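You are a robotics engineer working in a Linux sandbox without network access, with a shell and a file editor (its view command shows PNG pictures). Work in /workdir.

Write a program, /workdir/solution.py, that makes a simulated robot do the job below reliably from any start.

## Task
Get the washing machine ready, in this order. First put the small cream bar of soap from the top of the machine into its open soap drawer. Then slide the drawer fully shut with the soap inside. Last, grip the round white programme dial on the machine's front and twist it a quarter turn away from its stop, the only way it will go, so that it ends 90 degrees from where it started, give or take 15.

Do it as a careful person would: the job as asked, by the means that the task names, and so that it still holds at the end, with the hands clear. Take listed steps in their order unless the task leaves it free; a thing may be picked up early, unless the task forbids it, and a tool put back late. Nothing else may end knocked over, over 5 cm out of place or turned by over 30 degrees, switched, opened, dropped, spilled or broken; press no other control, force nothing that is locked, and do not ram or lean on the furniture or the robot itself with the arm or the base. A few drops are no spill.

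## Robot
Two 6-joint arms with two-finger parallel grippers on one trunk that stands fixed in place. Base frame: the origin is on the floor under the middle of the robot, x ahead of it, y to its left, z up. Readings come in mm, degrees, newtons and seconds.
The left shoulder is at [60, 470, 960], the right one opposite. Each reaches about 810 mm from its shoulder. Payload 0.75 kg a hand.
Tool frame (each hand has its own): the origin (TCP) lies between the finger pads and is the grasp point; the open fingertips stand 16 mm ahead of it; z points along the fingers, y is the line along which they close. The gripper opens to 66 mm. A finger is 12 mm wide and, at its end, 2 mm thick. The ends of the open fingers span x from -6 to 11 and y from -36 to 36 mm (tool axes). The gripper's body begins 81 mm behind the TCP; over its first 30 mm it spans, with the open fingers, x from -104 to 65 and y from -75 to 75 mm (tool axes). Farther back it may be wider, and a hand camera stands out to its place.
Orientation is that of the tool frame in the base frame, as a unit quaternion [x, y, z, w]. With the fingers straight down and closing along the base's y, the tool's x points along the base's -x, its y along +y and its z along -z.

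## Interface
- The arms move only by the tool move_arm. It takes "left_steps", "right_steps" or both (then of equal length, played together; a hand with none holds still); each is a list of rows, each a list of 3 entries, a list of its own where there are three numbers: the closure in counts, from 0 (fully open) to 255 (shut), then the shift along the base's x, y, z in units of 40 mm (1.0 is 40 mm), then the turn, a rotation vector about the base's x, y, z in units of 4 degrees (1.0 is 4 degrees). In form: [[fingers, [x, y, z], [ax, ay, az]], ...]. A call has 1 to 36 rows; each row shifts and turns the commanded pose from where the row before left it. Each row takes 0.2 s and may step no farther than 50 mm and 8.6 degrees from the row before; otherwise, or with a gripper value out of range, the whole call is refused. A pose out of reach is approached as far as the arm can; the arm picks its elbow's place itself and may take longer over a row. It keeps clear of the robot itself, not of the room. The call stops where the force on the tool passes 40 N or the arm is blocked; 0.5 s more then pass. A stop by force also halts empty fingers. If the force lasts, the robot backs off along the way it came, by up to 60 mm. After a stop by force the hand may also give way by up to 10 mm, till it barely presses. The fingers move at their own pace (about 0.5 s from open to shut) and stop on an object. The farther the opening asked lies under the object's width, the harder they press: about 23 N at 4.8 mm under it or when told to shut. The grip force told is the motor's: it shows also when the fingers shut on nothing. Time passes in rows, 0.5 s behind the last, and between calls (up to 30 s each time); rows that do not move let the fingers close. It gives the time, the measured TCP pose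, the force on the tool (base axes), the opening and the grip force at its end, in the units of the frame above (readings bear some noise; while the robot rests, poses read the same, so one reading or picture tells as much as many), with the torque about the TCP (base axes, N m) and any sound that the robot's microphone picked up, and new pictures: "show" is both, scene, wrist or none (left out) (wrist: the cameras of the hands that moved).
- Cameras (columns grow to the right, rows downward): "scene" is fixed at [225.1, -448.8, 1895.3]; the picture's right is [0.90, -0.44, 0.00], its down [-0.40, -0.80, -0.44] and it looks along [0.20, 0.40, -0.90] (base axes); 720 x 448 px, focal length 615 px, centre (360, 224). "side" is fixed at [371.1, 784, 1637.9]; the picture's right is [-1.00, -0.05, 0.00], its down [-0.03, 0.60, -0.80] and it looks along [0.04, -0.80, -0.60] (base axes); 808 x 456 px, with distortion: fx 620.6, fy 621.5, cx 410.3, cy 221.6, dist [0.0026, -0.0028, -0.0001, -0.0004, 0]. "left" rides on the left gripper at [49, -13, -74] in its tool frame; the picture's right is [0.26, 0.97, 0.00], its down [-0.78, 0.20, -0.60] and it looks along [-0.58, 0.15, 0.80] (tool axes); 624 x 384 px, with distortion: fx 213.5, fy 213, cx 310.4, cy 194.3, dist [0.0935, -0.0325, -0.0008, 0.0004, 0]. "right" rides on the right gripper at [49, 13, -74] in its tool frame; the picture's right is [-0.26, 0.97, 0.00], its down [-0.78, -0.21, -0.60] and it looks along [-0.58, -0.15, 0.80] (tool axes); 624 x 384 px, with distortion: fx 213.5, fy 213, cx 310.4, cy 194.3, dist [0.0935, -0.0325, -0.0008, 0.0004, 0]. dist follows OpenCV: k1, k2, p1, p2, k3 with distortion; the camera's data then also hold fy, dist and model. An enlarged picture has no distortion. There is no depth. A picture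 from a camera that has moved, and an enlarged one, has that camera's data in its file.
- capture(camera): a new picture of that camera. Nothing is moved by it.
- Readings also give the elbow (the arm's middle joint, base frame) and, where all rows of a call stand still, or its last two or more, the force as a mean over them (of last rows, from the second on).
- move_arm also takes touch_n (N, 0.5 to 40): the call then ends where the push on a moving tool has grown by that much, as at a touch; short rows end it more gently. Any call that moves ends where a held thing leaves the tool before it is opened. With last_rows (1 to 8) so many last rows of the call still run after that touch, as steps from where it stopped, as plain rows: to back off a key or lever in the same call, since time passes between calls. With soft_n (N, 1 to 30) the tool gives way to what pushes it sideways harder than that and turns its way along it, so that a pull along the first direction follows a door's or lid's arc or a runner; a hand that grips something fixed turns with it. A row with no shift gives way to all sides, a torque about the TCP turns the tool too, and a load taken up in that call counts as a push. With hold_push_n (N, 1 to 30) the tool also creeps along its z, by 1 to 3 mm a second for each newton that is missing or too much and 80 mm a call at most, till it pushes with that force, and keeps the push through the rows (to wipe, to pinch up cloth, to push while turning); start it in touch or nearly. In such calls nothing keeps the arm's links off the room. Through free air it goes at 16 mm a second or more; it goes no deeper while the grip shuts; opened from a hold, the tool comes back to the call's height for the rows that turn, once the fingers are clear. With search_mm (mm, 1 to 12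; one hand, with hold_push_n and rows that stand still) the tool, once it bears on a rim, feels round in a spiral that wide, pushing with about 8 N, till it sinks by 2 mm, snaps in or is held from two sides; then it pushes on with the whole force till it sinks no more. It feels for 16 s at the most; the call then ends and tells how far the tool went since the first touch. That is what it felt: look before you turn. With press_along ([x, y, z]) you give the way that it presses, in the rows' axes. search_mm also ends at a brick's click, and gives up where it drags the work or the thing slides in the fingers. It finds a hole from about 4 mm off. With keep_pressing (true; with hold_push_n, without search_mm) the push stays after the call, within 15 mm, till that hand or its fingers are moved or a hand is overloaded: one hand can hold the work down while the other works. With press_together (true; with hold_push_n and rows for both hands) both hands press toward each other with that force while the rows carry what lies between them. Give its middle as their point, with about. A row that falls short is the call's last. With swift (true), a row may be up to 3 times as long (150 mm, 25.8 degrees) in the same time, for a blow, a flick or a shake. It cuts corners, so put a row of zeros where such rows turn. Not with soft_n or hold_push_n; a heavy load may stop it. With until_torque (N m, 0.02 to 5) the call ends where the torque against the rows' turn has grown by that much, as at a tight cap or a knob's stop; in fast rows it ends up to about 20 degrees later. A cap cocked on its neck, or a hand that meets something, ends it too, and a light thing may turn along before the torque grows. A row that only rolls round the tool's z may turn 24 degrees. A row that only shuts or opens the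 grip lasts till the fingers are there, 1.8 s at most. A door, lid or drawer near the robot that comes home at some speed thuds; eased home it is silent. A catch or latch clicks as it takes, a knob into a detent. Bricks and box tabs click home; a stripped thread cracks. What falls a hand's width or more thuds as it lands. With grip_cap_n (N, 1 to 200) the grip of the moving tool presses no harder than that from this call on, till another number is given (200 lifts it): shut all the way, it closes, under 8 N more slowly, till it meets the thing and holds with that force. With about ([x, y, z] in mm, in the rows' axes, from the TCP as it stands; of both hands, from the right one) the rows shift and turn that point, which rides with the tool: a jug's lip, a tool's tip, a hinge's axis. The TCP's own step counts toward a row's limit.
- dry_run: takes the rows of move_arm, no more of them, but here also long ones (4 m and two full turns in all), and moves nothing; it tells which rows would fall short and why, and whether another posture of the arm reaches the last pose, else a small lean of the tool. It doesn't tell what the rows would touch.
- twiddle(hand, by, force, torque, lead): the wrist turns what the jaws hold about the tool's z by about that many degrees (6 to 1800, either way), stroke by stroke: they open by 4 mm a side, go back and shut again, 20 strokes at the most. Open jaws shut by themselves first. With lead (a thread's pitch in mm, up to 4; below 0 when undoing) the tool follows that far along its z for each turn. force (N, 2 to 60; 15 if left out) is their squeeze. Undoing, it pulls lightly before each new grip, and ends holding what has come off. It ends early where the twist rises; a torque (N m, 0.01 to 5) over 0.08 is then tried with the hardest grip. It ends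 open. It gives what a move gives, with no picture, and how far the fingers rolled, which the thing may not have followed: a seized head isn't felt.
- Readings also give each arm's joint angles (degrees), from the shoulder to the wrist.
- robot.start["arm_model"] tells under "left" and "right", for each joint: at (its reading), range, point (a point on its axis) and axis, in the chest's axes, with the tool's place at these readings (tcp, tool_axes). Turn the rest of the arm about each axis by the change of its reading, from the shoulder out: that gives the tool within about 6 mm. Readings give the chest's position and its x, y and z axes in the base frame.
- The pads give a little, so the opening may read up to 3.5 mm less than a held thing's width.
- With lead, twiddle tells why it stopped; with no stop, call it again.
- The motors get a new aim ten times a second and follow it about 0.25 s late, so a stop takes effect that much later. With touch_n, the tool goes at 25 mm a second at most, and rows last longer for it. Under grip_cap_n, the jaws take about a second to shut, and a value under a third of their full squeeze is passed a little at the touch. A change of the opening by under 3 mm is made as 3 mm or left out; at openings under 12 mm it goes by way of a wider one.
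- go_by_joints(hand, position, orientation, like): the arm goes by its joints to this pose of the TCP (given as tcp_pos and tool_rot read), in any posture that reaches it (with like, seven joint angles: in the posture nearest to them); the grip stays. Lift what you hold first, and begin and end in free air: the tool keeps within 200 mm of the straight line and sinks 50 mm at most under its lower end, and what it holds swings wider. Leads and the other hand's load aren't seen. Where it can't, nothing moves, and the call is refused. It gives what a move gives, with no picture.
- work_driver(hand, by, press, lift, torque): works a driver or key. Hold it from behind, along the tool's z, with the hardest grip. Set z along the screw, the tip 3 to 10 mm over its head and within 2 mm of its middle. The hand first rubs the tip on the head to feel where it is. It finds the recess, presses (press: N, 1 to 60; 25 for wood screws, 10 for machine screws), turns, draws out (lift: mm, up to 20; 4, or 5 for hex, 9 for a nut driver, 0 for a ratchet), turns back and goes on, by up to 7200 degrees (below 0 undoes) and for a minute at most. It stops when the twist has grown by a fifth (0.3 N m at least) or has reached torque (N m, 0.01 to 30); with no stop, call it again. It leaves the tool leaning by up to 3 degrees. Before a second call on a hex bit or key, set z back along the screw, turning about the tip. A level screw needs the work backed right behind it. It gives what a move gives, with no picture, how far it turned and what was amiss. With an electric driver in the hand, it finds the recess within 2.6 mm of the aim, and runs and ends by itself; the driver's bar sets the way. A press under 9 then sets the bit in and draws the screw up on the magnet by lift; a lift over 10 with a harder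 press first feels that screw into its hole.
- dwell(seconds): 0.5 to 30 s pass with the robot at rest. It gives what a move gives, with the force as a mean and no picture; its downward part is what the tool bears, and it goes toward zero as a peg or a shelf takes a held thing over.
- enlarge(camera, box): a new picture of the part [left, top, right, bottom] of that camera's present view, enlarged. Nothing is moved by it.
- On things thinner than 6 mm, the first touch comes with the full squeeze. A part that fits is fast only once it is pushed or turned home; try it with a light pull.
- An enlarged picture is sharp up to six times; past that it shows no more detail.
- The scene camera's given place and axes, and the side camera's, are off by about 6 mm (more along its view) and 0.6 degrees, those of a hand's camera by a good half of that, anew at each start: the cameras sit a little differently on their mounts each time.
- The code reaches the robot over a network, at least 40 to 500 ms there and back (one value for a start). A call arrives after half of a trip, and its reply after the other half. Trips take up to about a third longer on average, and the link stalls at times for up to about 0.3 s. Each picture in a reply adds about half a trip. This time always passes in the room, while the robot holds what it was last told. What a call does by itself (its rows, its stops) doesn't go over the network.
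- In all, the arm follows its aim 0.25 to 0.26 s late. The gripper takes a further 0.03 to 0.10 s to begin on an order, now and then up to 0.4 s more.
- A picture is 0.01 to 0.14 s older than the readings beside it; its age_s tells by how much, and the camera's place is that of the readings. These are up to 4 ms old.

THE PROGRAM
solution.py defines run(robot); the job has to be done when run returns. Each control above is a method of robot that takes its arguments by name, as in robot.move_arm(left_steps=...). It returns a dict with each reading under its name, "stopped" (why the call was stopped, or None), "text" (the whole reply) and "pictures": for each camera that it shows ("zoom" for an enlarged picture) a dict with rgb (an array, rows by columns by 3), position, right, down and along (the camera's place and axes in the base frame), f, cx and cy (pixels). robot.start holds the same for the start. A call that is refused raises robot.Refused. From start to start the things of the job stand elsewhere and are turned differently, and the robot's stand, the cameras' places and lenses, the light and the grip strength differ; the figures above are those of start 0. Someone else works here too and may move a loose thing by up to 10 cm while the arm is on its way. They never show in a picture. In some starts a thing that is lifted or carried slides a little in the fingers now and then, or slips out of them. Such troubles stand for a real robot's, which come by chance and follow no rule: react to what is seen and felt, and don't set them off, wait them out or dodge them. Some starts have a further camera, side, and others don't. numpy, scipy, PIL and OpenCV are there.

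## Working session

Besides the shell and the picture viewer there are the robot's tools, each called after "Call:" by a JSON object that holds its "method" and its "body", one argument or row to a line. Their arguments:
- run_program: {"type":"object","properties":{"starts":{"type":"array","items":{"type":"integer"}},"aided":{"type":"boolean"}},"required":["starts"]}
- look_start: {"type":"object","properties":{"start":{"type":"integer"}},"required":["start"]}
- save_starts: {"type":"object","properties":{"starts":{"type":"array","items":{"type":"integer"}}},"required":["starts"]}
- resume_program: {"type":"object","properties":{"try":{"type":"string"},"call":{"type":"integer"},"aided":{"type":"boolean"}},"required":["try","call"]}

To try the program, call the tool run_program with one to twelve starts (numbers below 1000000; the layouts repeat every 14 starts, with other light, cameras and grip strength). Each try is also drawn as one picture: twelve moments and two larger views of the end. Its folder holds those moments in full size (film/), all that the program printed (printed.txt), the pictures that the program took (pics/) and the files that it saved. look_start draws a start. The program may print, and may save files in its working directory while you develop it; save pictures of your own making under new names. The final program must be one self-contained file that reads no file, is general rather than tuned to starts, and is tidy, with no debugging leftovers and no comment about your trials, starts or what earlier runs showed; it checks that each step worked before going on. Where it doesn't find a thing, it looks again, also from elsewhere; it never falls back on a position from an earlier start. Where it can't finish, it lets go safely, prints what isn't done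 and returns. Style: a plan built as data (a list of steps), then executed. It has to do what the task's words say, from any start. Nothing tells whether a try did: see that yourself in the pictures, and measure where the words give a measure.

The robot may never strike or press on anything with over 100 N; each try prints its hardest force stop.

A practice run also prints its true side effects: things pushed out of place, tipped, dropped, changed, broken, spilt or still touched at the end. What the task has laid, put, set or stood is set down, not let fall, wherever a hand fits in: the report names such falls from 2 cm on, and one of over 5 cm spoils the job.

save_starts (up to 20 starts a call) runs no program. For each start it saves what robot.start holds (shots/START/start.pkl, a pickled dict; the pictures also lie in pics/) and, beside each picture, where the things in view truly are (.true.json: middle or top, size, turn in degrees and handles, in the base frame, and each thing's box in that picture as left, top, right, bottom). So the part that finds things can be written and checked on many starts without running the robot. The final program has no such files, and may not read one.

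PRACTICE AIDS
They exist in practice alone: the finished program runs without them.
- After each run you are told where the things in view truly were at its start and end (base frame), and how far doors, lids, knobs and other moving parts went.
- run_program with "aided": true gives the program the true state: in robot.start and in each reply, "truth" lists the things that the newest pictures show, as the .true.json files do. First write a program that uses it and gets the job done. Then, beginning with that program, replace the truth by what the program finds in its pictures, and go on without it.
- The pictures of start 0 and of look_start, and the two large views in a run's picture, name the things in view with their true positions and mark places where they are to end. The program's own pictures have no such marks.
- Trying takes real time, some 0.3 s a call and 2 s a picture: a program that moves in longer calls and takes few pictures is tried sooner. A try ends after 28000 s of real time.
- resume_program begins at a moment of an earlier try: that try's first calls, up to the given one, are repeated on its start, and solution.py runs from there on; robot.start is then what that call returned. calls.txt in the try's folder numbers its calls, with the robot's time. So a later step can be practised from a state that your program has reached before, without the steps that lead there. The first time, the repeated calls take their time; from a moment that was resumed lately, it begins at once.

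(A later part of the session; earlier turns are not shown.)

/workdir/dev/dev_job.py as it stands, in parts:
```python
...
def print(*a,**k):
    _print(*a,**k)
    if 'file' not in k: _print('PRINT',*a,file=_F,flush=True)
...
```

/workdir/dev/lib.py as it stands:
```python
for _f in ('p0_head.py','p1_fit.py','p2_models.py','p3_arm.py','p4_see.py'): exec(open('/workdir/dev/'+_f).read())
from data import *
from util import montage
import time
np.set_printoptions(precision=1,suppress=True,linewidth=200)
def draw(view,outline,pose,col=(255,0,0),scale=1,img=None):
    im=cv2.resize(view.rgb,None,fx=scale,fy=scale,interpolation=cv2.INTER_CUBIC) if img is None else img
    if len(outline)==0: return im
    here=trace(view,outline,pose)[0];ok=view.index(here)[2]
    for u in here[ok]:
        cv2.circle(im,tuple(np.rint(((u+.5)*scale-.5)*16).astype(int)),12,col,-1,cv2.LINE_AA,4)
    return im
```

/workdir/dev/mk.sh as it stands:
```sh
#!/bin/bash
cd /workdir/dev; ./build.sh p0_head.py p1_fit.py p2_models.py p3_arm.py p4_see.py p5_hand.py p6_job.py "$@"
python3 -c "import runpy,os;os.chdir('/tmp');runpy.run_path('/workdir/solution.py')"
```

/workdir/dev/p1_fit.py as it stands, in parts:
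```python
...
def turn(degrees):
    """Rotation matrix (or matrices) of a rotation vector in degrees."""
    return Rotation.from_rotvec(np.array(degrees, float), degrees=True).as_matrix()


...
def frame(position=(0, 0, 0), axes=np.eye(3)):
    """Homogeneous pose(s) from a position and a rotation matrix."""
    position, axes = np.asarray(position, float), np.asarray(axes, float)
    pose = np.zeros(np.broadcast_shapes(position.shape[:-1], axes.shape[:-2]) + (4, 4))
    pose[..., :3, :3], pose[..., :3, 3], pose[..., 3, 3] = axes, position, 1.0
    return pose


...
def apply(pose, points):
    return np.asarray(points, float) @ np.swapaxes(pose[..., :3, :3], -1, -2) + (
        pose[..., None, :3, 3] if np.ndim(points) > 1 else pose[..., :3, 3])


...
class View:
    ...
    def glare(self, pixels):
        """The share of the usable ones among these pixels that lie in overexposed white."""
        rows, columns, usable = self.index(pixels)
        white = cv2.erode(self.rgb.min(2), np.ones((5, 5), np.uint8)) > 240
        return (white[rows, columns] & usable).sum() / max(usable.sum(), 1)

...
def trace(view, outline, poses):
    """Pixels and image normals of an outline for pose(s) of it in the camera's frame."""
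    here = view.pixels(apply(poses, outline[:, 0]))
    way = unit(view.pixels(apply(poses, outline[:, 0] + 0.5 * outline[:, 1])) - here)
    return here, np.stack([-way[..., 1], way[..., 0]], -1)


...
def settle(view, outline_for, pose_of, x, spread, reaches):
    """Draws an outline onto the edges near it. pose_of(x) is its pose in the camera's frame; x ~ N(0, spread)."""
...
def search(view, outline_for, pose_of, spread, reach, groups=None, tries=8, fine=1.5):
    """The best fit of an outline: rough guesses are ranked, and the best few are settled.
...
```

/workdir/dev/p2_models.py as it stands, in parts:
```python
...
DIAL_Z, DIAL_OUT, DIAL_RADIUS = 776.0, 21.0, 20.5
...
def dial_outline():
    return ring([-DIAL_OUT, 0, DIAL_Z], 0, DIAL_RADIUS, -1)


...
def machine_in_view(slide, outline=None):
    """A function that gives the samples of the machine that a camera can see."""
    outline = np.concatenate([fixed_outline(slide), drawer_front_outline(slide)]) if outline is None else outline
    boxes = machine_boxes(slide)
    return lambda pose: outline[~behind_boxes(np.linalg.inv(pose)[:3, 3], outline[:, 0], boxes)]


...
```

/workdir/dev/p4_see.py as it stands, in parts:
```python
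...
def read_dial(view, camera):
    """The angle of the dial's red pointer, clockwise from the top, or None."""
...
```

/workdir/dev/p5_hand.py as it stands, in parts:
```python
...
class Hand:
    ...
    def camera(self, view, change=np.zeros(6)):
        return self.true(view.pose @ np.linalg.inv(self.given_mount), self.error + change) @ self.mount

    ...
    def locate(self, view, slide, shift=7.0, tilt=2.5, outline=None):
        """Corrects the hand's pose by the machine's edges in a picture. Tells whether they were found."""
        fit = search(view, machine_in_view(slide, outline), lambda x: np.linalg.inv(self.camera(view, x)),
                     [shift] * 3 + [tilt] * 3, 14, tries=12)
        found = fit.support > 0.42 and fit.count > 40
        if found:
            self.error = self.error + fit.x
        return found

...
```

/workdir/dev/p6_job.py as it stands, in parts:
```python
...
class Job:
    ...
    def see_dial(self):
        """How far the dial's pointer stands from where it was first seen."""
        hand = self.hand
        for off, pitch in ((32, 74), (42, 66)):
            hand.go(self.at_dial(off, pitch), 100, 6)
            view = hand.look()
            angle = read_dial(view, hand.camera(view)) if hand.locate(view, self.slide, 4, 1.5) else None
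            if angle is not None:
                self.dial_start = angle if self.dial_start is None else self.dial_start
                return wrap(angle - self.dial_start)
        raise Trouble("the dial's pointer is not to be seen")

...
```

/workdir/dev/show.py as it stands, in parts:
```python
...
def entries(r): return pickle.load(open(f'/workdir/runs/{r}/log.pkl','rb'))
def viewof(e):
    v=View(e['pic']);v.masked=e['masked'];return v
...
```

```bash
cd /workdir/dev && for s in 107 2013 1000 2015; do echo "#### $s"; grep -v "inch\|reply" ../runs/036_start$s/dev.txt | cut -c1-190 | grep -v "^  drive" ; done | head -330
```

```text
#### 107
== find the washing machine
  find_slide 170.0
  obstacles [[158.0, 106.0, 39.0]]
== see what stands on it
look 0 look_round/attempt hand [ -62.   44. 1009.] gap 65.9 mount [ 0.5  2.7 -3. ]
  locate True [-5.5  1.4  4.5  4.6  1.2 -1.7] sup 0.78 n 282
  obstacles [[162.0, 107.0, 39.0], [363.0, -200.0, 52.0]]
== take the soap
look 1 find_soap/take_soap hand [ -58.6  -32.1 1023.6] gap 65.9 mount [ 0.5  2.7 -2.8]
  locate True [-9.2  0.4  0.7  5.1 -0.4 -1.5] sup 0.70 n 253
  spot None lastfit 0.46 n 82 true (array([117.,  -3., 860.]), 53.0, 0)
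  spot (array([115.8,  -2.9]), np.float64(52.5), array([0., 0., 0.])) lastfit 0.83 n 90 true (array([117.,  -3., 860.]), 53.0, 0)
  touch take pitch 39 skew 0 d 654 rel 26 st 551 room 18
look 2 see_soap_again/close_in hand [ 68.6 -65.9 967.5] gap 65.9 mount [ 0.5  2.7 -2.8]
  spot (array([106.6,   6. ]), np.float64(54.1), array([ 4.3,  0.6, -0.6])) lastfit 0.70 n 74 true (array([117.,  -3., 860.]), 53.0, 0)
  touch take pitch 39 skew 0 d 650 rel 26 st 549 room 12
look 3 see_soap_again/close_in hand [ 77.2 -31.3 907.2] gap 65.9 mount [ 0.5  2.6 -2.8]
  spot (array([105.3,   5.3]), np.float64(54.4), array([ 0.3, -0. ,  0.1])) lastfit 0.68 n 67 true (array([117.,  -3., 860.]), 53.0, 0)
look 4 see_soap_again/close_in hand [ 96.1  -7.7 870.5] gap 65.9 mount [ 0.5  2.6 -2.8]
  spot (array([106.7,   4.3]), np.float64(55.0), array([ 2. , -0.1, -0. ])) lastfit 0.53 n 59 true (array([117.,  -3., 860.]), 53.0, 0)
  grip [-3.2 -0.  19.1] ang 50.8 gap 47.0 29.0
== put the soap into the drawer
look 5 see_hold/g hand [ 59.6   9.6 943.1] gap 47.0 mount [ 0.5  2.6 -2.8]
  hold [-3.2 -0.  19.1] sup 0.53 ang 50.8 soap est [ 63.2  15.7 925.2] true (array([ 70.,  13., 924.]), 59.0, 66)
look 6 see_hold/g hand [-87.1 204.5 914.7] gap 47.0 mount [ 0.5  2.6 -2.8]
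  hold [-3.2 -0.  19.1] sup 0.44 ang 50.8 soap est [-83.8 212.5 897.5] true (array([-79., 210., 899.]), 89.0, 69)
  locate True [-4.4 -3.   9.7  4.7  1.6 -2.7] sup 0.70 n 151
look 7 see_hold/g hand [-84.7 215.8 896.1] gap 47.0 mount [ 0.5  2.6 -2.8]
  hold [-3.2 -0.  19.1] sup 0.57 ang 50.8 soap est [-81.5 223.8 877.9] true (array([-80., 225., 877.]), -90.0, 70)
  locate True [-4.  -2.5  9.9  4.5  1.6 -2.8] sup 0.59 n 137
look 8 see_hold/g hand [-83.9 216.3 836.8] gap 47.0 mount [ 0.5  2.6 -2.8]
  hold [-3.9  0.3 19. ] sup 0.85 ang 51.6 soap est [-80.4 221.8 818.5] true (array([-80., 224., 817.]), -90.0, 65)
  locate True [-3.7 -1.9  9.1  4.9  1.9 -3. ] sup 0.68 n 117
look 9 soap_in_drawer/stow_soap hand [-87.5 216.6 895.7] gap 65.9 mount [ 0.5  2.6 -2.8]
  locate True [-3.8 -2.2 10.1  4.8  2.  -2.7] sup 0.64 n 162
  find_slide 170.0
  drawer True 170.0 true 170.0 (array([-80., 224., 751.]), -87.0, 0)
  tray True
== shut the drawer
look 10 shut_drawer/attempt hand [-201.5  138.9  889.3] gap 65.9 mount [ 0.5  2.6 -2.8]
  locate True [-8.8  0.8  3.3  4.3  2.5 -2.4] sup 0.56 n 247
look 11 shut_drawer/attempt hand [-66.8  55.  932.2] gap 65.9 mount [ 0.5  2.6 -2.8]
  locate True [-6.7  1.   3.2  4.3  1.2 -2.4] sup 0.70 n 105
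  find_slide 2.0
  drawer True 2.0 true -0.0 (array([ 90., 224., 751.]), -87.0, 0)
== turn the dial a quarter turn
look 12 turn_dial/attempt hand [-72.6   2.6 808.8] gap 65.9 mount [ 0.5  2.6 -2.8]
  locate True [-10.8 -14.9  -8.8   4.3   2.   -2.5] sup 0.63 n 115
look 13 see_dial/turn_dial hand [-54.    1.8 775.5] gap 65.9 mount [ 0.5  2.6 -2.8]
  locate True [ -6.3 -19.4  -9.    3.    3.1  -3.5] sup 0.63 n 106
  dial -0.6591316358601205 true 0.0
look 14 see_dial/turn_dial hand [-52.3   0.7 776.7] gap 65.9 mount [ 0.5  2.6 -2.8]
  locate True [ -5.9 -19.4  -8.9   3.    3.1  -3.5] sup 0.61 n 111
  dial 91.45248220923133 true 89.7
== take the hand away
PRINT The soap is in the drawer, the drawer is shut and the dial is turned.
#### 2013
== find the washing machine
  find_slide 170.0
  obstacles [[159.0, 92.0, 39.0], [442.0, -187.0, 52.0]]
== see what stands on it
look 0 look_round/attempt hand [ -59.9   43.4 1009.4] gap 65.9 mount [ 0.8 -0.9 -3.5]
  locate True [ 3.7  0.8 -1.1 -2.7 -1.8 -2.3] sup 0.91 n 265
  obstacles [[163.0, 93.0, 39.0], [365.0, -194.0, 52.0]]
== take the soap
look 1 find_soap/take_soap hand [ -62.8  -30.9 1025.2] gap 65.9 mount [ 0.8 -0.9 -3.5]
  locate True [-0.4  0.1 -1.2 -2.7 -2.7 -2.2] sup 0.84 n 261
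  spot None lastfit 0.42 n 69 true (array([ 133., -123.,  860.]), 75.0, 0)
  spot (array([ 132.1, -124. ]), np.float64(74.9), array([0., 0., 0.])) lastfit 0.06 n 90 true (array([ 133., -123.,  860.]), 75.0, 0)
  touch take pitch 36 skew 0 d 564 rel 61 st 530 room 118
look 2 see_soap_again/close_in hand [ 112.6 -197.9  964.3] gap 65.9 mount [ 0.8 -0.9 -3.5]
  spot (array([ 141.3, -122.4]), np.float64(74.6), array([-10.2,  -0. ,   3.3])) lastfit 0.98 n 73 true (array([ 133., -123.,  860.]), 75.0, 0)
  touch take pitch 36 skew 0 d 573 rel 61 st 530 room 109
look 3 see_soap_again/close_in hand [ 128.7 -166.5  908.1] gap 65.9 mount [ 0.8 -0.9 -3.5]
  spot (array([ 139.6, -123.2]), np.float64(74.2), array([ 2.4, -0.1,  0.5])) lastfit 0.97 n 69 true (array([ 133., -123.,  860.]), 75.0, 0)
look 4 see_soap_again/close_in hand [ 134.4 -138.6  869.9] gap 65.9 mount [ 0.8 -0.9 -3.5]
  spot (array([ 138.4, -124.7]), np.float64(74.3), array([-0.2,  0. ,  0. ])) lastfit 0.80 n 57 true (array([ 133., -123.,  860.]), 75.0, 0)
  grip [-6.5 -0.  16. ] ang 54.1 gap 47.2 32.5
== put the soap into the drawer
look 5 see_hold/g hand [ 60.7   7.8 939. ] gap 47.2 mount [ 0.8 -0.9 -3.5]
  hold [-6.  -0.4 17.9] sup 0.90 ang 54.7 soap est [ 62.7  11.7 920.9] true (array([ 62.,  15., 927.]), 61.0, 67)
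look 6 see_hold/g hand [-83.8 204.7 915.8] gap 47.2 mount [ 0.8 -0.9 -3.5]
  hold [-6.  -0.4 17.9] sup 0.60 ang 54.7 soap est [-80.7 209.9 898.1] true (array([-82., 216., 905.]), -88.0, 70)
  locate True [-2.1  4.4 -4.  -1.6 -0.5 -0.3] sup 0.83 n 154
look 7 see_hold/g hand [-86.4 214.7 894.6] gap 47.2 mount [ 0.8 -0.9 -3.5]
  hold [-4.5  0.2 16.3] sup 0.63 ang 55.0 soap est [-83.3 220.1 878.8] true (array([-84., 221., 879.]), -89.0, 68)
  locate True [-2.3  4.3 -3.6 -1.5 -0.6 -0.3] sup 0.84 n 142
look 8 see_hold/g hand [-85.9 215.7 831.8] gap 47.2 mount [ 0.8 -0.9 -3.5]
  hold [-4.8  0.4 15.4] sup 0.92 ang 53.7 soap est [-82.6 218.8 816.5] true (array([-83., 220., 816.]), -89.0, 62)
  locate True [-2.2  4.7 -3.1 -1.4 -0.9 -0.1] sup 0.74 n 117
look 9 soap_in_drawer/stow_soap hand [-84.6 216.1 901.2] gap 65.9 mount [ 0.8 -0.9 -3.5]
  locate True [-1.   3.6 -3.2 -1.5 -0.8 -0.6] sup 0.83 n 171
  find_slide 172.0
  drawer True 172.0 true 172.0 (array([-79., 224., 751.]), 87.0, 0)
  tray True
== shut the drawer
look 10 shut_drawer/attempt hand [-202.3  140.8  887. ] gap 65.9 mount [ 0.8 -0.9 -3.5]
  locate True [ 4.5  4.7  0.8 -1.9 -2.8 -1.3] sup 0.72 n 302
look 11 shut_drawer/attempt hand [-69.   55.9 931.4] gap 65.9 mount [ 0.8 -0.9 -3.5]
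  locate True [-0.4  8.7  1.8 -2.7 -1.9 -1.7] sup 0.81 n 112
  find_slide 0.0
  drawer True 0.0 true -0.0 (array([ 93., 224., 751.]), 87.0, 0)
== turn the dial a quarter turn
look 12 turn_dial/attempt hand [-75.4  -2.  804.8] gap 65.9 mount [ 0.8 -0.9 -3.5]
  locate True [-2.  18.8  2.9  2.2 -1.7  2.1] sup 0.73 n 147
look 13 see_dial/turn_dial hand [-51.1   3.4 776.9] gap 65.9 mount [ 0.8 -0.9 -3.5]
  locate True [-2.1 23.   1.   2.9 -0.7  2.9] sup 0.73 n 125
  dial -0.7715915394005322 true 0.0
look 14 see_dial/turn_dial hand [-51.5   2.7 778.3] gap 65.9 mount [ 0.8 -0.9 -3.5]
  locate True [-1.1 22.7  1.   3.3 -0.2  3.3] sup 0.72 n 127
  dial 92.88487402814258 true 90.7
== take the hand away
PRINT The soap is in the drawer, the drawer is shut and the dial is turned.
#### 1000
== find the washing machine
  find_slide 170.0
  obstacles [[53.0, 176.0, 39.0]]
== see what stands on it
look 0 look_round/attempt hand [ -63.1   42.6 1009.5] gap 66.0 mount [-0.5  0.7 -4.1]
  locate True [-1.8 -7.5 -1.5 -0.5  0.7  0.7] sup 0.83 n 291
  obstacles [[56.0, 177.0, 39.0], [369.0, -191.0, 52.0]]
== take the soap
look 1 find_soap/take_soap hand [ -60.8  -32.2 1025.3] gap 66.0 mount [-0.5  0.7 -4.1]
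  locate True [-6.7 -9.1 -3.1 -0.2 -0.3  0.7] sup 0.78 n 258
  spot (array([97.3, 65.2]), np.float64(35.4), array([ 0.1,  0. , -0. ])) lastfit 0.66 n 56 true (array([ 95.,  62., 860.]), 34.0, 0)
  touch take pitch 36 skew 0 d 627 rel -0 st 510 room 36
look 2 see_soap_again/close_in hand [ 32.9  22.2 968.9] gap 66.0 mount [-0.5  0.6 -4.1]
  spot (array([90.5, 62.6]), np.float64(34.8), array([-1.6,  0. ,  0. ])) lastfit 0.64 n 74 true (array([ 95.,  62., 860.]), 34.0, 0)
  touch take pitch 36 skew 0 d 620 rel -1 st 504 room 39
look 3 see_soap_again/close_in hand [ 54.4  38.3 909.2] gap 66.0 mount [-0.5  0.6 -4.1]
  spot (array([90.1, 62.8]), np.float64(35.5), array([ 0.8, -0.1, -0.2])) lastfit 0.47 n 69 true (array([ 95.,  62., 860.]), 34.0, 0)
look 4 see_soap_again/close_in hand [ 77.5  52.6 871.9] gap 66.0 mount [-0.5  0.6 -4.1]
  spot (array([89.7, 62.2]), np.float64(34.9), array([0.6, 0. , 0. ])) lastfit 0.42 n 59 true (array([ 95.,  62., 860.]), 34.0, 0)
  grip [-3.4  0.  19. ] ang 53.6 gap 47.1 32.8
== put the soap into the drawer
look 5 see_hold/g hand [ 62.    9.3 945.8] gap 47.1 mount [-0.5  0.6 -4.1]
  hold [-3.4  0.  19. ] sup 0.42 ang 53.6 soap est [ 65.8  15.3 927.9] true (array([ 70.,  18., 929.]), 59.0, 66)
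look 6 see_hold/g hand [-84.8 204.2 914.9] gap 47.1 mount [-0.5  0.6 -4.1]
  hold [-3.4  0.  19. ] sup 0.51 ang 53.6 soap est [-81.6 212.1 897.7] true (array([-77., 213., 898.]), -90.0, 68)
  locate True [-3.4 -8.2 -1.2 -0.2 -0.1  0.6] sup 0.78 n 151
look 7 see_hold/g hand [-83.9 215.3 895.5] gap 47.1 mount [-0.5  0.6 -4.1]
  hold [-3.4  0.  19. ] sup 0.48 ang 53.6 soap est [-80.7 223.2 878.2] true (array([-79., 224., 876.]), -90.0, 68)
  locate True [-3.3 -8.  -1.2 -0.2 -0.   0.6] sup 0.74 n 138
look 8 see_hold/g hand [-83.3 215.7 835.1] gap 47.1 mount [-0.5  0.6 -4.1]
  hold [-3.5  0.2 19.5] sup 0.85 ang 53.6 soap est [-79.6 221.7 817.2] true (array([-78., 221., 816.]), -90.0, 62)
  locate True [-2.6 -7.9 -1.2 -0.2  0.1  0.6] sup 0.71 n 129
look 9 soap_in_drawer/stow_soap hand [-86.  212.7 897.4] gap 66.0 mount [-0.5  0.6 -4.1]
  locate True [-1.6 -7.9 -0.6 -0.2  0.5  0.5] sup 0.71 n 179
  find_slide 172.0
  drawer True 172.0 true 172.3 (array([-79., 223., 751.]), -90.0, 0)
  tray True
== shut the drawer
look 10 shut_drawer/attempt hand [-202.9  141.3  887.9] gap 66.0 mount [-0.5  0.6 -4.1]
  locate True [ -0.6 -10.5  -0.2  -0.5   0.7   0.6] sup 0.54 n 265
look 11 shut_drawer/attempt hand [-67.2  60.4 935.4] gap 66.0 mount [-0.5  0.6 -4.1]
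  locate True [-1.2 -8.8 -2.3 -0.4  0.2 -0.8] sup 0.70 n 105
  find_slide 2.0
  drawer True 2.0 true -0.0 (array([ 94., 223., 751.]), -90.0, 0)
== turn the dial a quarter turn
look 12 turn_dial/attempt hand [-72.5   1.4 806.9] gap 66.0 mount [-0.5  0.6 -4.1]
  locate True [  1.9 -10.8   1.1   3.5  -1.   -1.3] sup 0.42 n 140
look 13 see_dial/turn_dial hand [-53.2   4.3 775.5] gap 66.0 mount [-0.5  0.6 -4.1]
  locate False [  1.9 -10.8   1.1   3.5  -1.   -1.3] sup 0.36 n 127
look 14 see_dial/turn_dial hand [-62.8  -0.2 778.4] gap 66.0 mount [-0.5  0.6 -4.1]
  locate False [  1.9 -10.8   1.1   3.5  -1.   -1.3] sup 0.40 n 121
PRINT turn the dial a quarter turn: the dial's pointer is not to be seen
== FAILED turn the dial a quarter turn
== back off
== turn the dial a quarter turn
look 15 turn_dial/attempt hand [-69.2  -1.2 807.2] gap 66.0 mount [-0.5  0.6 -4.1]
  locate False [  1.9 -10.8   1.1   3.5  -1.   -1.3] sup 0.37 n 138
look 16 see_dial/turn_dial hand [-52.9   1.7 775.6] gap 66.0 mount [-0.5  0.6 -4.1]
  locate True [ 2.6 -8.6  1.9 -0.9 -0.9 -0.4] sup 0.51 n 115
  dial -0.7037368512775686 true 0.0
look 17 see_dial/turn_dial hand [-53.1   1.8 774.7] gap 65.7 mount [-0.5  0.6 -4.1]
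  locate True [ 2.4 -8.9  2.1 -1.  -0.7 -0. ] sup 0.50 n 112
  dial 92.1110722839843 true 90.7
== take the hand away
PRINT The soap is in the drawer, the drawer is shut and the dial is turned.
#### 2015
== find the washing machine
  find_slide 170.0
  obstacles [[59.0, 175.0, 39.0]]
== see what stands on it
look 0 look_round/attempt hand [ -59.9   43.7 1014.7] gap 66.0 mount [ 1.1  2.9 -2.9]
  locate True [-1.6 -0.7 -0.9 -0.1 -0.6 -2.2] sup 0.86 n 277
  obstacles [[61.0, 177.0, 39.0], [364.0, -194.0, 52.0]]
== take the soap
look 1 find_soap/take_soap hand [ -61.3  -31.6 1020.8] gap 66.0 mount [ 1.1  2.9 -2.9]
  locate True [-5.5 -1.3 -1.4  0.1 -1.8 -2. ] sup 0.83 n 259
  spot (array([90.6, 40.8]), np.float64(68.4), array([ 0.8,  0.1, -0.2])) lastfit 0.95 n 70 true (array([ 88.,  39., 860.]), 68.0, 0)
  touch take pitch 42 skew 0 d 653 rel 37 st 557 room 44
look 2 see_soap_again/close_in hand [ 60.5 -39.  961.6] gap 66.0 mount [ 1.1  2.9 -2.9]
  spot (array([87.1, 42.3]), np.float64(68.2), array([-1.7,  0.4,  1.3])) lastfit 0.96 n 71 true (array([ 88.,  39., 860.]), 68.0, 0)
  touch take pitch 42 skew 0 d 651 rel 36 st 552 room 41
look 3 see_soap_again/close_in hand [ 68.7  -2.6 906. ] gap 66.0 mount [ 1.1  2.9 -2.9]
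  spot (array([85.6, 41.4]), np.float64(68.0), array([ 0.6, -0.1,  0.3])) lastfit 0.92 n 64 true (array([ 88.,  39., 860.]), 68.0, 0)
look 4 see_soap_again/close_in hand [ 78.6  26.3 870.7] gap 66.0 mount [ 1.1  2.9 -2.9]
  spot (array([84.7, 40.3]), np.float64(67.8), array([-0.2, -0.1,  0.1])) lastfit 0.86 n 56 true (array([ 88.,  39., 860.]), 68.0, 0)
  grip [-2.7  0.  17.4] ang 47.7 gap 47.2 26.1
== put the soap into the drawer
PRINT put the soap into the drawer: the soap slipped out of the fingers
== FAILED put the soap into the drawer
== back off
== take the soap
look 5 soap_in_drawer/take_soap hand [-86.2 216.7 906.7] gap 65.7 mount [ 1.1  2.9 -2.9]
  locate True [-3.  -1.1 -0.3  0.2  0.  -1.8] sup 0.79 n 179
  find_slide 170.0
  drawer True 170.0 true 170.0 (array([ 77.,  16., 860.]), 61.0, 0)
  tray False
look 6 soap_in_drawer/take_soap hand [-84.2 164.3 906.7] gap 65.7 mount [ 1.1  2.9 -2.9]
  locate True [ 4.7 -1.3 -0.4  0.2  0.3 -2. ] sup 0.68 n 176
  find_slide 163.0
  drawer True 163.0 true 170.0 (array([ 77.,  16., 860.]), 61.0, 0)
  tray False
look 7 find_soap/take_soap hand [ -65.4  -22.8 1021.2] gap 65.7 mount [ 1.1  2.9 -2.9]
  locate True [-1.3 -1.  -0.1 -0.1 -0.5 -2. ] sup 0.87 n 282
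  spot (array([79.5, 16.9]), np.float64(61.2), array([ 1.2,  0.1, -0.3])) lastfit 0.89 n 84 true (array([ 77.,  16., 860.]), 61.0, 0)
  touch take pitch 36 skew 0 d 631 rel 31 st 532 room 66
look 8 see_soap_again/close_in hand [ 43.5 -50.7 970.5] gap 65.7 mount [ 1.1  2.9 -2.9]
  spot (array([79.1, 19.8]), np.float64(61.7), array([-2.5,  1.1,  0.2])) lastfit 0.96 n 74 true (array([ 77.,  16., 860.]), 61.0, 0)
  touch take pitch 36 skew 0 d 632 rel 31 st 534 room 63
look 9 see_soap_again/close_in hand [ 57.9 -19.8 907.9] gap 65.7 mount [ 1.1  2.9 -2.9]
  spot (array([78.3, 18.4]), np.float64(61.7), array([ 0.8, -0.5, -0. ])) lastfit 0.93 n 68 true (array([ 77.,  16., 860.]), 61.0, 0)
look 10 see_soap_again/close_in hand [ 69.2   6.1 871.7] gap 65.7 mount [ 1.1  2.9 -2.9]
  spot (array([77.8, 17.6]), np.float64(61.3), array([-0.1, -0.1,  0.1])) lastfit 0.86 n 58 true (array([ 77.,  16., 860.]), 61.0, 0)
  grip [-3.4 -0.  17.4] ang 53.8 gap 47.2 26.4
PRINT take the soap: the soap slipped out of the fingers
== FAILED take the soap
== back off
== take the soap
look 11 soap_in_drawer/take_soap hand [-81.3 216.6 906.6] gap 65.7 mount [ 1.1  2.9 -2.9]
  locate True [-2.5 -1.5 -0.1  0.3  0.1 -1.8] sup 0.79 n 175
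  find_slide 170.0
  drawer True 170.0 true 170.0 (array([ 67.,   6., 860.]), 62.0, 0)
  tray False
look 12 soap_in_drawer/take_soap hand [-85.  160.5 907.8] gap 65.7 mount [ 1.1  2.9 -2.9]
  locate True [ 4.7 -1.7 -1.   0.3  0.2 -1.9] sup 0.71 n 172
  find_slide 163.0
  drawer True 163.0 true 170.0 (array([ 67.,   6., 860.]), 62.0, 0)
  tray False
look 13 find_soap/take_soap hand [ -67.4  -26.  1017.5] gap 65.7 mount [ 1.1  2.9 -2.9]
  locate True [-1.6 -0.8  0.1 -0.1 -0.7 -2. ] sup 0.88 n 284
  spot (array([70.3,  6.9]), np.float64(61.7), array([ 1.7,  0.1, -0.3])) lastfit 0.93 n 85 true (array([ 67.,   6., 860.]), 62.0, 0)
  touch take pitch 36 skew 0 d 618 rel 32 st 521 room 74
look 14 see_soap_again/close_in hand [ 41.6 -60.2 979.3] gap 65.7 mount [ 1.1  2.9 -2.9]
  spot (array([70. ,  9.6]), np.float64(62.1), array([-2.2,  0.8,  0.2])) lastfit 0.97 n 74 true (array([ 67.,   6., 860.]), 62.0, 0)
  touch take pitch 36 skew 0 d 619 rel 32 st 523 room 71
look 15 see_soap_again/close_in hand [ 49.4 -28.4 911.9] gap 65.7 mount [ 1.1  2.9 -2.9]
  spot (array([68.7,  8.7]), np.float64(61.9), array([ 0.9, -0.4,  0.2])) lastfit 0.95 n 69 true (array([ 67.,   6., 860.]), 62.0, 0)
look 16 see_soap_again/close_in hand [ 63.6  -5.7 873.7] gap 65.7 mount [ 1.1  2.9 -2.9]
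  spot (array([68.3,  7.8]), np.float64(61.9), array([-0.5,  0. ,  0. ])) lastfit 0.83 n 60 true (array([ 67.,   6., 860.]), 62.0, 0)
  grip [-2.1  0.  19.4] ang 53.7 gap 47.2 26.1
== put the soap into the drawer
look 17 see_hold/g hand [ 61.2  11.  946.3] gap 47.2 mount [ 1.1  2.9 -2.9]
  hold [-0.3  0.3 21.5] sup 0.88 ang 48.3 soap est [ 66.   20.6 927.7] true (array([ 66.,  21., 929.]), 61.0, 71)
look 18 see_hold/g hand [-78.4 207.  924.6] gap 47.2 mount [ 1.1  2.9 -2.9]
  hold [-0.3  0.3 21.5] sup 0.58 ang 48.3 soap est [-74.9 218.6 906.9] true (array([-76., 219., 905.]), -89.0, 73)
  locate True [-2.2 -1.5 -0.   0.3  0.4 -1.8] sup 0.77 n 162
look 19 see_hold/g hand [-81.1 213.2 894. ] gap 47.2 mount [ 1.1  2.9 -2.9]
  hold [-0.7  0.6 23.6] sup 0.62 ang 49.6 soap est [-77.8 224.9 872.5] true (array([-78., 225., 871.]), -90.0, 73)
  locate True [ 4.1 -1.3 -0.2  0.2 -0.  -1.7] sup 0.73 n 137
look 20 see_hold/g hand [-79.3 216.4 840.6] gap 47.2 mount [ 1.1  2.9 -2.9]
  hold [-1.   0.9 22.8] sup 0.96 ang 48.2 soap est [-75.  226.2 820.4] true (array([-82., 227., 819.]), -89.0, 68)
  locate True [ 4.5 -1.1 -0.1  0.3 -0.2 -1.7] sup 0.71 n 127
look 21 soap_in_drawer/stow_soap hand [-76.7 216.  910.4] gap 66.0 mount [ 1.1  2.9 -2.9]
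  locate True [-2.7 -1.4  0.1  0.4  0.2 -1.8] sup 0.80 n 175
  find_slide 170.0
  drawer True 170.0 true 170.0 (array([-87., 226., 751.]), 88.0, 0)
  tray True
== shut the drawer
look 22 shut_drawer/attempt hand [-199.6  138.8  885.4] gap 66.0 mount [ 1.1  2.9 -2.9]
  locate True [-1.8 -1.5  0.1 -0.  -0.8 -1.9] sup 0.68 n 272
look 23 shut_drawer/attempt hand [-64.8  53.5 933. ] gap 66.0 mount [ 1.1  2.9 -2.9]
  locate True [-1.9 -0.6 -0.6  0.6 -0.5 -1.8] sup 0.71 n 107
  find_slide 0.0
  drawer True 0.0 true -0.0 (array([ 83., 226., 751.]), 88.0, 0)
== turn the dial a quarter turn
look 24 turn_dial/attempt hand [-68.3   3.2 812. ] gap 66.0 mount [ 1.1  2.9 -2.9]
  locate True [-5.2  1.   0.   1.6 -0.4 -0.2] sup 0.64 n 148
look 25 see_dial/turn_dial hand [-56.4   2.9 776. ] gap 66.0 mount [ 1.1  2.9 -2.9]
  locate True [-3.5  1.3 -1.8  1.9  0.5 -0. ] sup 0.72 n 124
  dial -1.2915034621885297 true 0.0
look 26 see_dial/turn_dial hand [-55.9   0.3 773.7] gap 66.0 mount [ 1.1  2.9 -2.9]
  locate True [-3.4  1.2 -1.6  1.9  0.4 -0.1] sup 0.75 n 112
  dial 91.31048438338576 true 89.3
== take the hand away
PRINT The soap is in the drawer, the drawer is shut and the dial is turned.
```

```bash
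cd /workdir/dev && cat show.py && python3 show.py 1 036_start1000:12,13,16,11 && echo ok
```

```text
exec(open('/workdir/dev/lib.py').read())
import sys,pickle
def entries(r): return pickle.load(open(f'/workdir/runs/{r}/log.pkl','rb'))
def viewof(e):
    v=View(e['pic']);v.masked=e['masked'];return v
if __name__=='__main__':
    ims=[]
    for a in sys.argv[2:]:
        r,_,idx=a.partition(':');L=entries(r)
        for i in (map(int,idx.split(',')) if idx else range(len(L))):
            e=L[i];v=viewof(e);im=v.rgb.copy()
            cs,_=cv2.findContours(v.masked.astype(np.uint8),cv2.RETR_LIST,cv2.CHAIN_APPROX_NONE);cv2.drawContours(im,cs,-1,(0,200,255),1)
            cam=e.get('camera_after',e['camera']);P=np.linalg.inv(cam)
            draw(v,machine_in_view(e.get('slide',170))(P),P,img=im)
            if 'soap' in e: draw(v,soap_silhouette(P@e['soap']),P@e['soap'],(0,160,0),img=im)
            cv2.putText(im,f"{r} {i}",(4,14),0,.45,(0,0,255),1);ims.append(im)
    montage(ims,3,'/tmp/m.png',float(sys.argv[1]))
ok
```

View /tmp/m.png

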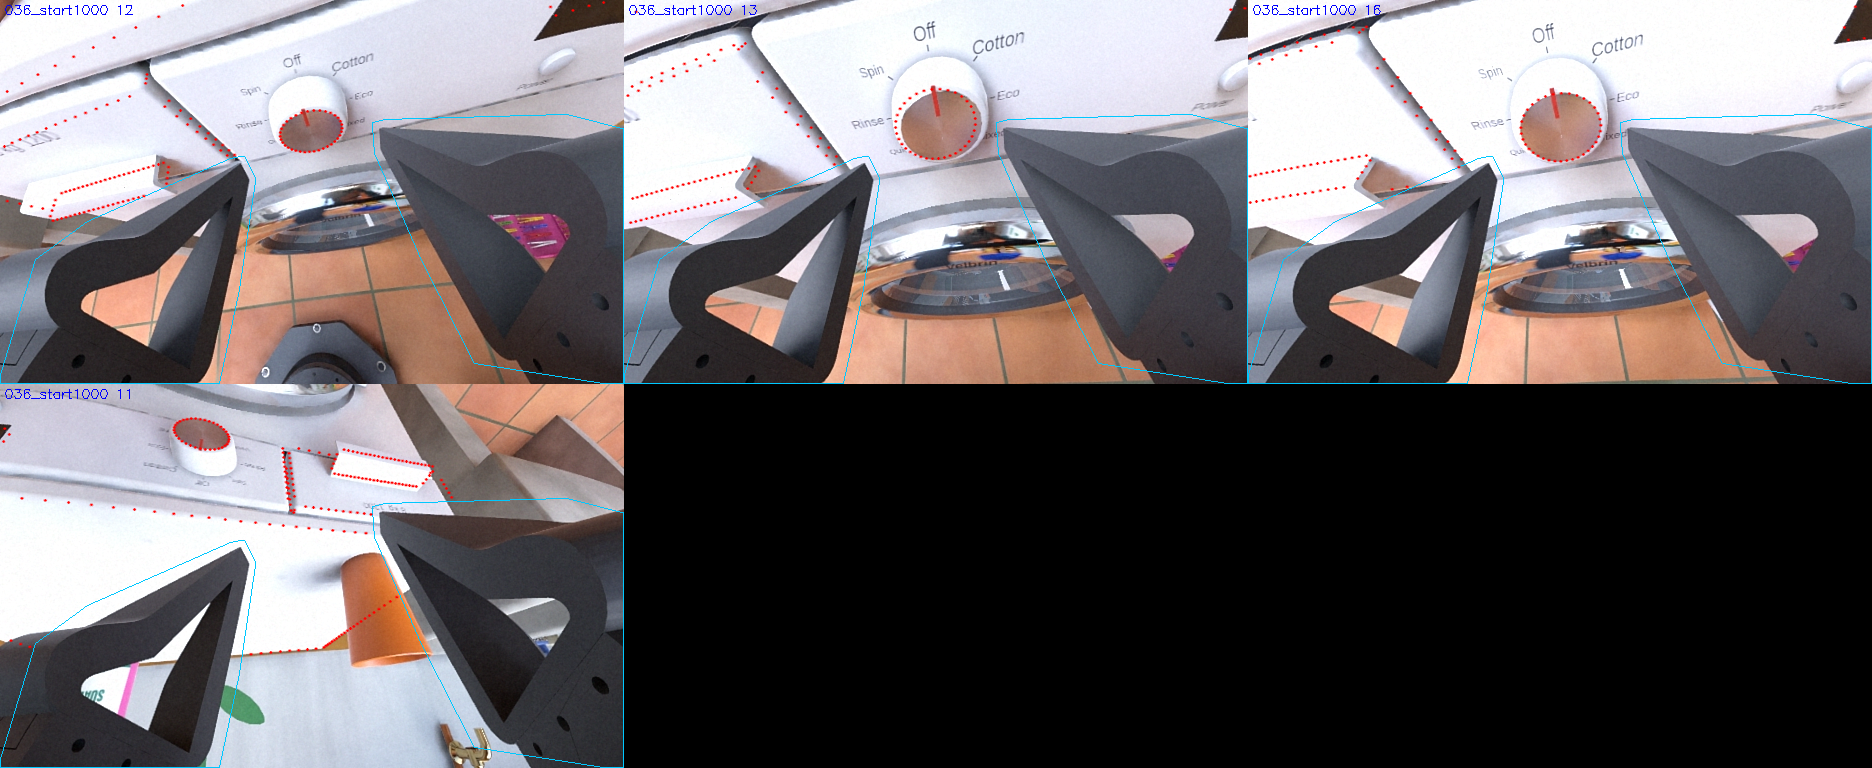

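```bash
cd /workdir/dev && python3 - <<'E'
import glob,re
R=[]
for f in sorted(glob.glob('../runs/*/dev.txt')):
    L=open(f).read().split('\n')
    for i,l in enumerate(L):
        if l.startswith('look') and ('turn_dial' in l or 'see_dial' in l):
            m=re.search(r'locate (\w+).*sup ([\d.]+) n (\d+)',L[i+1])
            if m: R.append((float(m[2]),m[1],f.split('/')[2],l.split()[1],l.split()[2]))
print(len(R))
for r in sorted(R)[:25]: print(r)
E
nproc
```

```text
198
(0.36, 'False', '036_start1000', '13', 'see_dial/turn_dial')
(0.37, 'False', '036_start1000', '15', 'turn_dial/attempt')
(0.4, 'False', '015_start20', '12', 'turn_dial/attempt')
(0.4, 'False', '036_start1000', '14', 'see_dial/turn_dial')
(0.42, 'True', '036_start1000', '12', 'turn_dial/attempt')
(0.5, 'True', '036_start1000', '17', 'see_dial/turn_dial')
(0.51, 'True', '036_start1000', '16', 'see_dial/turn_dial')
(0.55, 'True', '014_start15', '19', 'see_dial/turn_dial')
(0.55, 'True', '021_start107', '22', 'see_dial/turn_dial')
(0.56, 'True', '015_start19', '13', 'see_dial/turn_dial')
(0.57, 'True', '021_start122', '14', 'see_dial/turn_dial')
(0.58, 'True', '017_start19', '13', 'see_dial/turn_dial')
(0.58, 'True', '017_start28', '14', 'see_dial/turn_dial')
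(0.58, 'True', '021_start107', '21', 'see_dial/turn_dial')
(0.59, 'True', '013_start0', '13', 'see_dial/turn_dial')
(0.59, 'True', '013_start0', '14', 'see_dial/turn_dial')
(0.59, 'True', '021_start119', '13', 'see_dial/turn_dial')
(0.59, 'True', '035_start1006', '13', 'see_dial/turn_dial')
(0.6, 'True', '014_start12', '22', 'see_dial/turn_dial')
(0.6, 'True', '014_start13', '13', 'see_dial/turn_dial')
(0.6, 'True', '014_start15', '20', 'see_dial/turn_dial')
(0.6, 'True', '014_start2', '14', 'see_dial/turn_dial')
(0.6, 'True', '015_start19', '14', 'see_dial/turn_dial')
(0.6, 'True', '015_start22', '13', 'see_dial/turn_dial')
(0.6, 'True', '017_start34', '17', 'see_dial/turn_dial')
2
```

```bash
cd /workdir/dev && ./mk.sh && cat lib.py | head -30 && cat > t26.py <<'E'
exec(open('show.py').read().split("if __name__")[0])
np.set_printoptions(precision=1,suppress=True,linewidth=200)
import time
L=entries('036_start1000')
good=L[16]['error_after']
def cam_of(e,err):
    # camera for a given absolute error
    h=e['hand'];e0=e['error']
    def f(x):
        tot=err+x
        R=turn(tot[...,3:])@turn(-e0[3:])@h[:3,:3]
        return np.linalg.inv(frame(h[:3,3]-e0[:3]+tot[...,:3],R)@e['mount'])
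    return f
for i,(sh,ti) in ((12,(9,3)),(13,(4,1.5)),(14,(4,1.5)),(15,(9,3))):
    e=L[i];v=viewof(e)
    for name,err in (('as run',e['error']),('good',good)):
        for tries in (12,30):
            t=time.time()
            f=search(v,machine_in_view(0),cam_of(e,err),[sh]*3+[ti]*3,14,tries=tries)
            print(i,name,tries,err+f.x,'sup %.2f n %d merit %.1f'%(f.support,f.count,f.merit),'%.1fs'%(time.time()-t))
    f=settle(v,machine_in_view(0),cam_of(e,good),np.zeros(6),[sh]*3+[ti]*3,[5,4,3,2,1.5,1.5])
    print(i,'settle from good',good+f.x,'sup %.2f n %d merit %.1f'%(f.support,f.count,f.merit), 'glare',v.glare(trace(v,machine_in_view(0)(f.pose),f.pose)[0]))
E
python3 t26.py
```

```text
for _f in ('p0_head.py','p1_fit.py','p2_models.py','p3_arm.py','p4_see.py'): exec(open('/workdir/dev/'+_f).read())
from data import *
from util import montage
import time
np.set_printoptions(precision=1,suppress=True,linewidth=200)
def draw(view,outline,pose,col=(255,0,0),scale=1,img=None):
    im=cv2.resize(view.rgb,None,fx=scale,fy=scale,interpolation=cv2.INTER_CUBIC) if img is None else img
    if len(outline)==0: return im
    here=trace(view,outline,pose)[0];ok=view.index(here)[2]
    for u in here[ok]:
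        cv2.circle(im,tuple(np.rint(((u+.5)*scale-.5)*16).astype(int)),12,col,-1,cv2.LINE_AA,4)
    return im
12 as run 12 [  1.4 -13.7   0.1   4.6  -0.5  -0.6] sup 0.41 n 138 merit 13.8 0.8s
12 as run 30 [  0.5 -11.8   0.7   2.9  -0.9  -1.6] sup 0.42 n 140 merit 15.8 1.3s
12 good 12 [  0.3 -11.7   0.8   2.8  -1.   -1.7] sup 0.42 n 141 merit 15.5 0.6s
12 good 30 [  0.3 -11.6   0.8   2.8  -1.   -1.7] sup 0.42 n 141 merit 16.4 1.2s
12 settle from good [  0.8 -10.5   0.2  -1.2  -1.1  -0.3] sup 0.46 n 142 merit 22.6 glare 0.28169014084507044
13 as run 12 [ 1.6 -9.6  1.7  6.6 -1.  -1. ] sup 0.35 n 135 merit 4.7 0.7s
13 as run 30 [ 1.7 -9.4  1.6  4.4 -0.9 -1.3] sup 0.38 n 128 merit 10.0 1.2s
13 good 12 [ 1.4 -9.9  1.1 -1.1 -1.  -0.4] sup 0.52 n 115 merit 24.9 0.6s
13 good 30 [ 1.4 -9.9  1.1 -1.1 -1.  -0.4] sup 0.52 n 115 merit 24.9 0.9s
13 settle from good [ 1.3 -9.9  1.1 -0.2 -1.3 -0.3] sup 0.46 n 117 merit 18.0 glare 0.3076923076923077
14 as run 12 [ 2.1 -9.5  0.5  3.8 -0.3 -1.6] sup 0.41 n 119 merit 12.5 0.8s
14 as run 30 [ 2.  -9.5  0.6  3.8 -0.3 -1.6] sup 0.41 n 119 merit 13.2 1.3s
14 good 12 [  1.  -10.5   0.3  -1.1  -1.7  -0.2] sup 0.55 n 113 merit 28.1 0.7s
14 good 30 [  1.  -10.5   0.3  -1.1  -1.7  -0.2] sup 0.55 n 113 merit 28.1 1.4s
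14 settle from good [  1.1 -10.5   0.4   0.1  -1.5  -0.3] sup 0.52 n 115 merit 25.2 glare 0.2782608695652174
15 as run 12 [  0.9 -12.8  -0.    5.8  -1.   -1.7] sup 0.38 n 137 merit 11.2 0.8s
15 as run 30 [  0.9 -12.2  -0.1   3.8  -1.   -1.2] sup 0.38 n 138 merit 11.4 1.3s
15 good 12 [  0.  -11.2   0.7   2.9  -1.3  -1.8] sup 0.37 n 140 merit 8.5 0.6s
15 good 30 [  0.4 -11.9   0.6   3.6  -1.1  -1.4] sup 0.38 n 138 merit 10.1 1.1s
15 settle from good [  0.4 -11.4   1.7  -0.5  -0.9  -0. ] sup 0.46 n 134 merit 21.3 glare 0.41044776119402987
```

```bash
cd /workdir/dev && cat >> t26.py <<'E'
print('---- second round')
for i,(sh,ti) in ((12,(9,3)),(13,(4,1.5)),(14,(4,1.5)),(15,(9,3))):
    e=L[i];v=viewof(e);err=e['error'];sp=np.array([sh]*3+[ti]*3)
    f=search(v,machine_in_view(0),cam_of(e,err),sp,14,tries=12)
    for reach in (4,7):
        for k in (0.5,1):
            out=[]
            for seed in range(4):
                g=[f.x+np.random.default_rng(seed).normal(size=(3000,6))*np.array([3,3,3,3,1,1])*k]
                f2=search(v,machine_in_view(0),cam_of(e,err),sp,reach,g,tries=12)
                out.append('%.1f/%.2f/%.0f'%((err+f2.x)[3],f2.support,f2.merit))
            print(i,reach,k,out)
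E
python3 t26.py | sed -n '/second/,$p'
```

```text
---- second round
12 4 0.5 ['3.6/0.42/16', '3.4/0.42/15', '2.9/0.43/17', '3.2/0.42/16']
12 4 1 ['-1.2/0.46/23', '3.0/0.42/16', '2.9/0.43/17', '4.6/0.42/15']
12 7 0.5 ['3.6/0.42/16', '2.9/0.43/17', '2.8/0.41/15', '2.8/0.41/15']
12 7 1 ['2.9/0.41/15', '2.9/0.42/17', '2.9/0.42/16', '3.2/0.42/16']
13 4 0.5 ['4.2/0.38/9', '4.2/0.38/10', '4.2/0.38/10', '4.1/0.38/10']
13 4 1 ['-1.0/0.51/19', '-1.0/0.51/19', '-1.0/0.51/19', '-1.0/0.51/19']
13 7 0.5 ['4.1/0.38/10', '4.2/0.38/10', '4.6/0.37/9', '4.2/0.38/9']
13 7 1 ['-1.0/0.51/19', '-1.0/0.51/19', '-1.0/0.51/19', '-1.0/0.51/19']
14 4 0.5 ['-0.2/0.52/20', '-0.3/0.52/20', '0.6/0.49/20', '0.6/0.50/20']
14 4 1 ['0.6/0.50/21', '0.6/0.50/21', '0.4/0.51/21', '-0.3/0.52/20']
14 7 0.5 ['0.3/0.51/22', '0.3/0.51/21', '-0.0/0.51/19', '0.5/0.49/20']
14 7 1 ['0.6/0.50/21', '0.4/0.50/21', '0.3/0.51/22', '0.3/0.51/21']
15 4 0.5 ['3.8/0.38/11', '3.3/0.38/11', '3.3/0.38/11', '3.3/0.38/11']
15 4 1 ['3.8/0.39/12', '-1.3/0.47/21', '3.4/0.38/11', '-1.3/0.47/21']
15 7 0.5 ['3.7/0.38/12', '3.8/0.38/11', '3.7/0.38/12', '3.7/0.38/12']
15 7 1 ['3.8/0.38/12', '-1.3/0.47/21', '3.7/0.38/11', '3.6/0.38/10']
```

```bash
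cd /workdir/dev && cat > t27.py <<'E'
exec(open('t26.py').read().split("for i,(sh")[0])
for i in (13,14):
    e=L[i];v=viewof(e)
    for sh,ti in ((4,3),(6,3),(8,3),(4,4),(6,4)):
        f=search(v,machine_in_view(0),cam_of(e,e['error']),[sh]*3+[ti]*3,14,tries=12)
        print(i,sh,ti,e['error']+f.x,'sup %.2f n %d merit %.1f'%(f.support,f.count,f.merit))
E
python3 t27.py
```

```text
13 4 3 [ 1.4 -9.9  1.5  7.5 -1.6 -0.6] sup 0.35 n 133 merit 5.5
13 6 3 [ 2.3 -7.9  2.4  8.9 -0.2 -3.9] sup 0.35 n 119 merit 4.0
13 8 3 [ 2.3 -7.9  2.4  8.9 -0.1 -3.9] sup 0.35 n 119 merit 3.6
13 4 4 [ 1.9 -9.9  1.5  6.9 -0.8 -0.6] sup 0.35 n 134 merit 6.5
13 6 4 [ 2.9 -9.1  2.3  8.6  1.1 -1.8] sup 0.36 n 126 merit 6.0
14 4 3 [ 2.2 -9.5  0.8  3.8 -0.  -1.6] sup 0.41 n 119 merit 13.3
14 6 3 [ 2.  -9.6  0.7  4.  -0.2 -1.5] sup 0.42 n 120 merit 14.2
14 8 3 [  1.  -10.6   0.   -1.1  -2.   -0.2] sup 0.55 n 113 merit 27.0
14 4 4 [ 2.2 -9.2  0.9  5.3  0.1 -2.2] sup 0.37 n 121 merit 8.1
14 6 4 [ 1.8 -9.9  0.3  5.9 -0.8 -1.2] sup 0.35 n 127 merit 6.3
```

```bash
cd /workdir/dev && cat > t28.py <<'E'
exec(open('t26.py').read().split("for i,(sh")[0])
import glob
rng=np.random.default_rng(0);R=[]
for f in sorted(glob.glob('../runs/0[23]*/log.pkl')):
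    r=f.split('/')[2]
    for i,e in enumerate(entries(r)):
        if not e['tag'].startswith('see_dial') or 'error_after' not in e: continue
        v=viewof(e);good=e['error_after'];err=good+rng.normal(size=6)*[4,4,4,1,1,1]
        ft=search(v,machine_in_view(0,dial_outline()),cam_of(e,err),[6]*3+[.5]*3,14,tries=12)
        a=apply(ft.pose,np.array([-DIAL_OUT,0,DIAL_Z]));b=apply(cam_of(e,good)(np.zeros(6)),np.array([-DIAL_OUT,0,DIAL_Z]))
        R.append((round(float(np.linalg.norm(a-b)),1),round(ft.support,2),ft.count,r,i,(a-b).round(1).tolist(),read_dial(v,np.linalg.inv(ft.pose))))
print(len(R))
for r in sorted(R)[-8:]: print(r)
print(sorted(r[1] for r in R)[:10],np.median([r[0] for r in R]),sum(r[-1] is None for r in R))
E
python3 t28.py
```

```text
46
(2.3, np.float64(0.95), 36, '035_start2013', 10, [1.8, -0.6, -1.1], -0.7276041676969669)
(2.4, np.float64(0.94), 36, '021_start143', 13, [-2.2, 1.0, -0.2], -1.8663747362124923)
(2.4, np.float64(0.95), 36, '021_start119', 13, [1.9, -0.3, -1.5], -1.5205621708037143)
(2.5, np.float64(0.88), 36, '021_start113', 17, [1.9, 0.4, -1.5], 89.12987474028557)
(2.5, np.float64(0.92), 36, '021_start143', 14, [-2.1, 1.0, 1.0], 90.28940435192607)
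(2.5, np.float64(0.93), 36, '021_start119', 14, [2.3, -0.9, -0.7], 89.58410652981178)
(2.8, np.float64(0.8), 36, '036_start107', 14, [1.3, -0.6, 2.4], 91.82143458779876)
(2.8, np.float64(0.93), 36, '021_start157', 14, [1.3, 2.4, -0.3], 91.83139251328726)
[np.float64(0.79), np.float64(0.8), np.float64(0.84), np.float64(0.84), np.float64(0.87), np.float64(0.87), np.float64(0.88), np.float64(0.88), np.float64(0.88), np.float64(0.89)] 1.9 0
```

```bash
cd /workdir/dev && python3 - <<'E'
s=open('p6_job.py').read()
old="""            angle = read_dial(view, hand.camera(view)) if hand.locate(view, self.slide, 4, 1.5) else None
"""
new="""            located = hand.locate(view, self.slide, 4, 1.5) or hand.locate(view, self.slide, 6, 0.5, dial_outline())
            angle = read_dial(view, hand.camera(view)) if located else None
"""
assert old in s
open('p6_job.py','w').write(s.replace(old,new))
s=open('p5_hand.py').read()
assert "fit.count > 40" in s
open('p5_hand.py','w').write(s.replace("fit.count > 40","fit.count > 30"))
E
./mk.sh && awk 'length>120' ../solution.py; python3 -m pyflakes ../solution.py 2>&1 | head; wc -l ../solution.py; grep -n "open(\|pickle\|truth" ../solution.py
```

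```text
python3.13: No module named pyflakes
1381 ../solution.py
```

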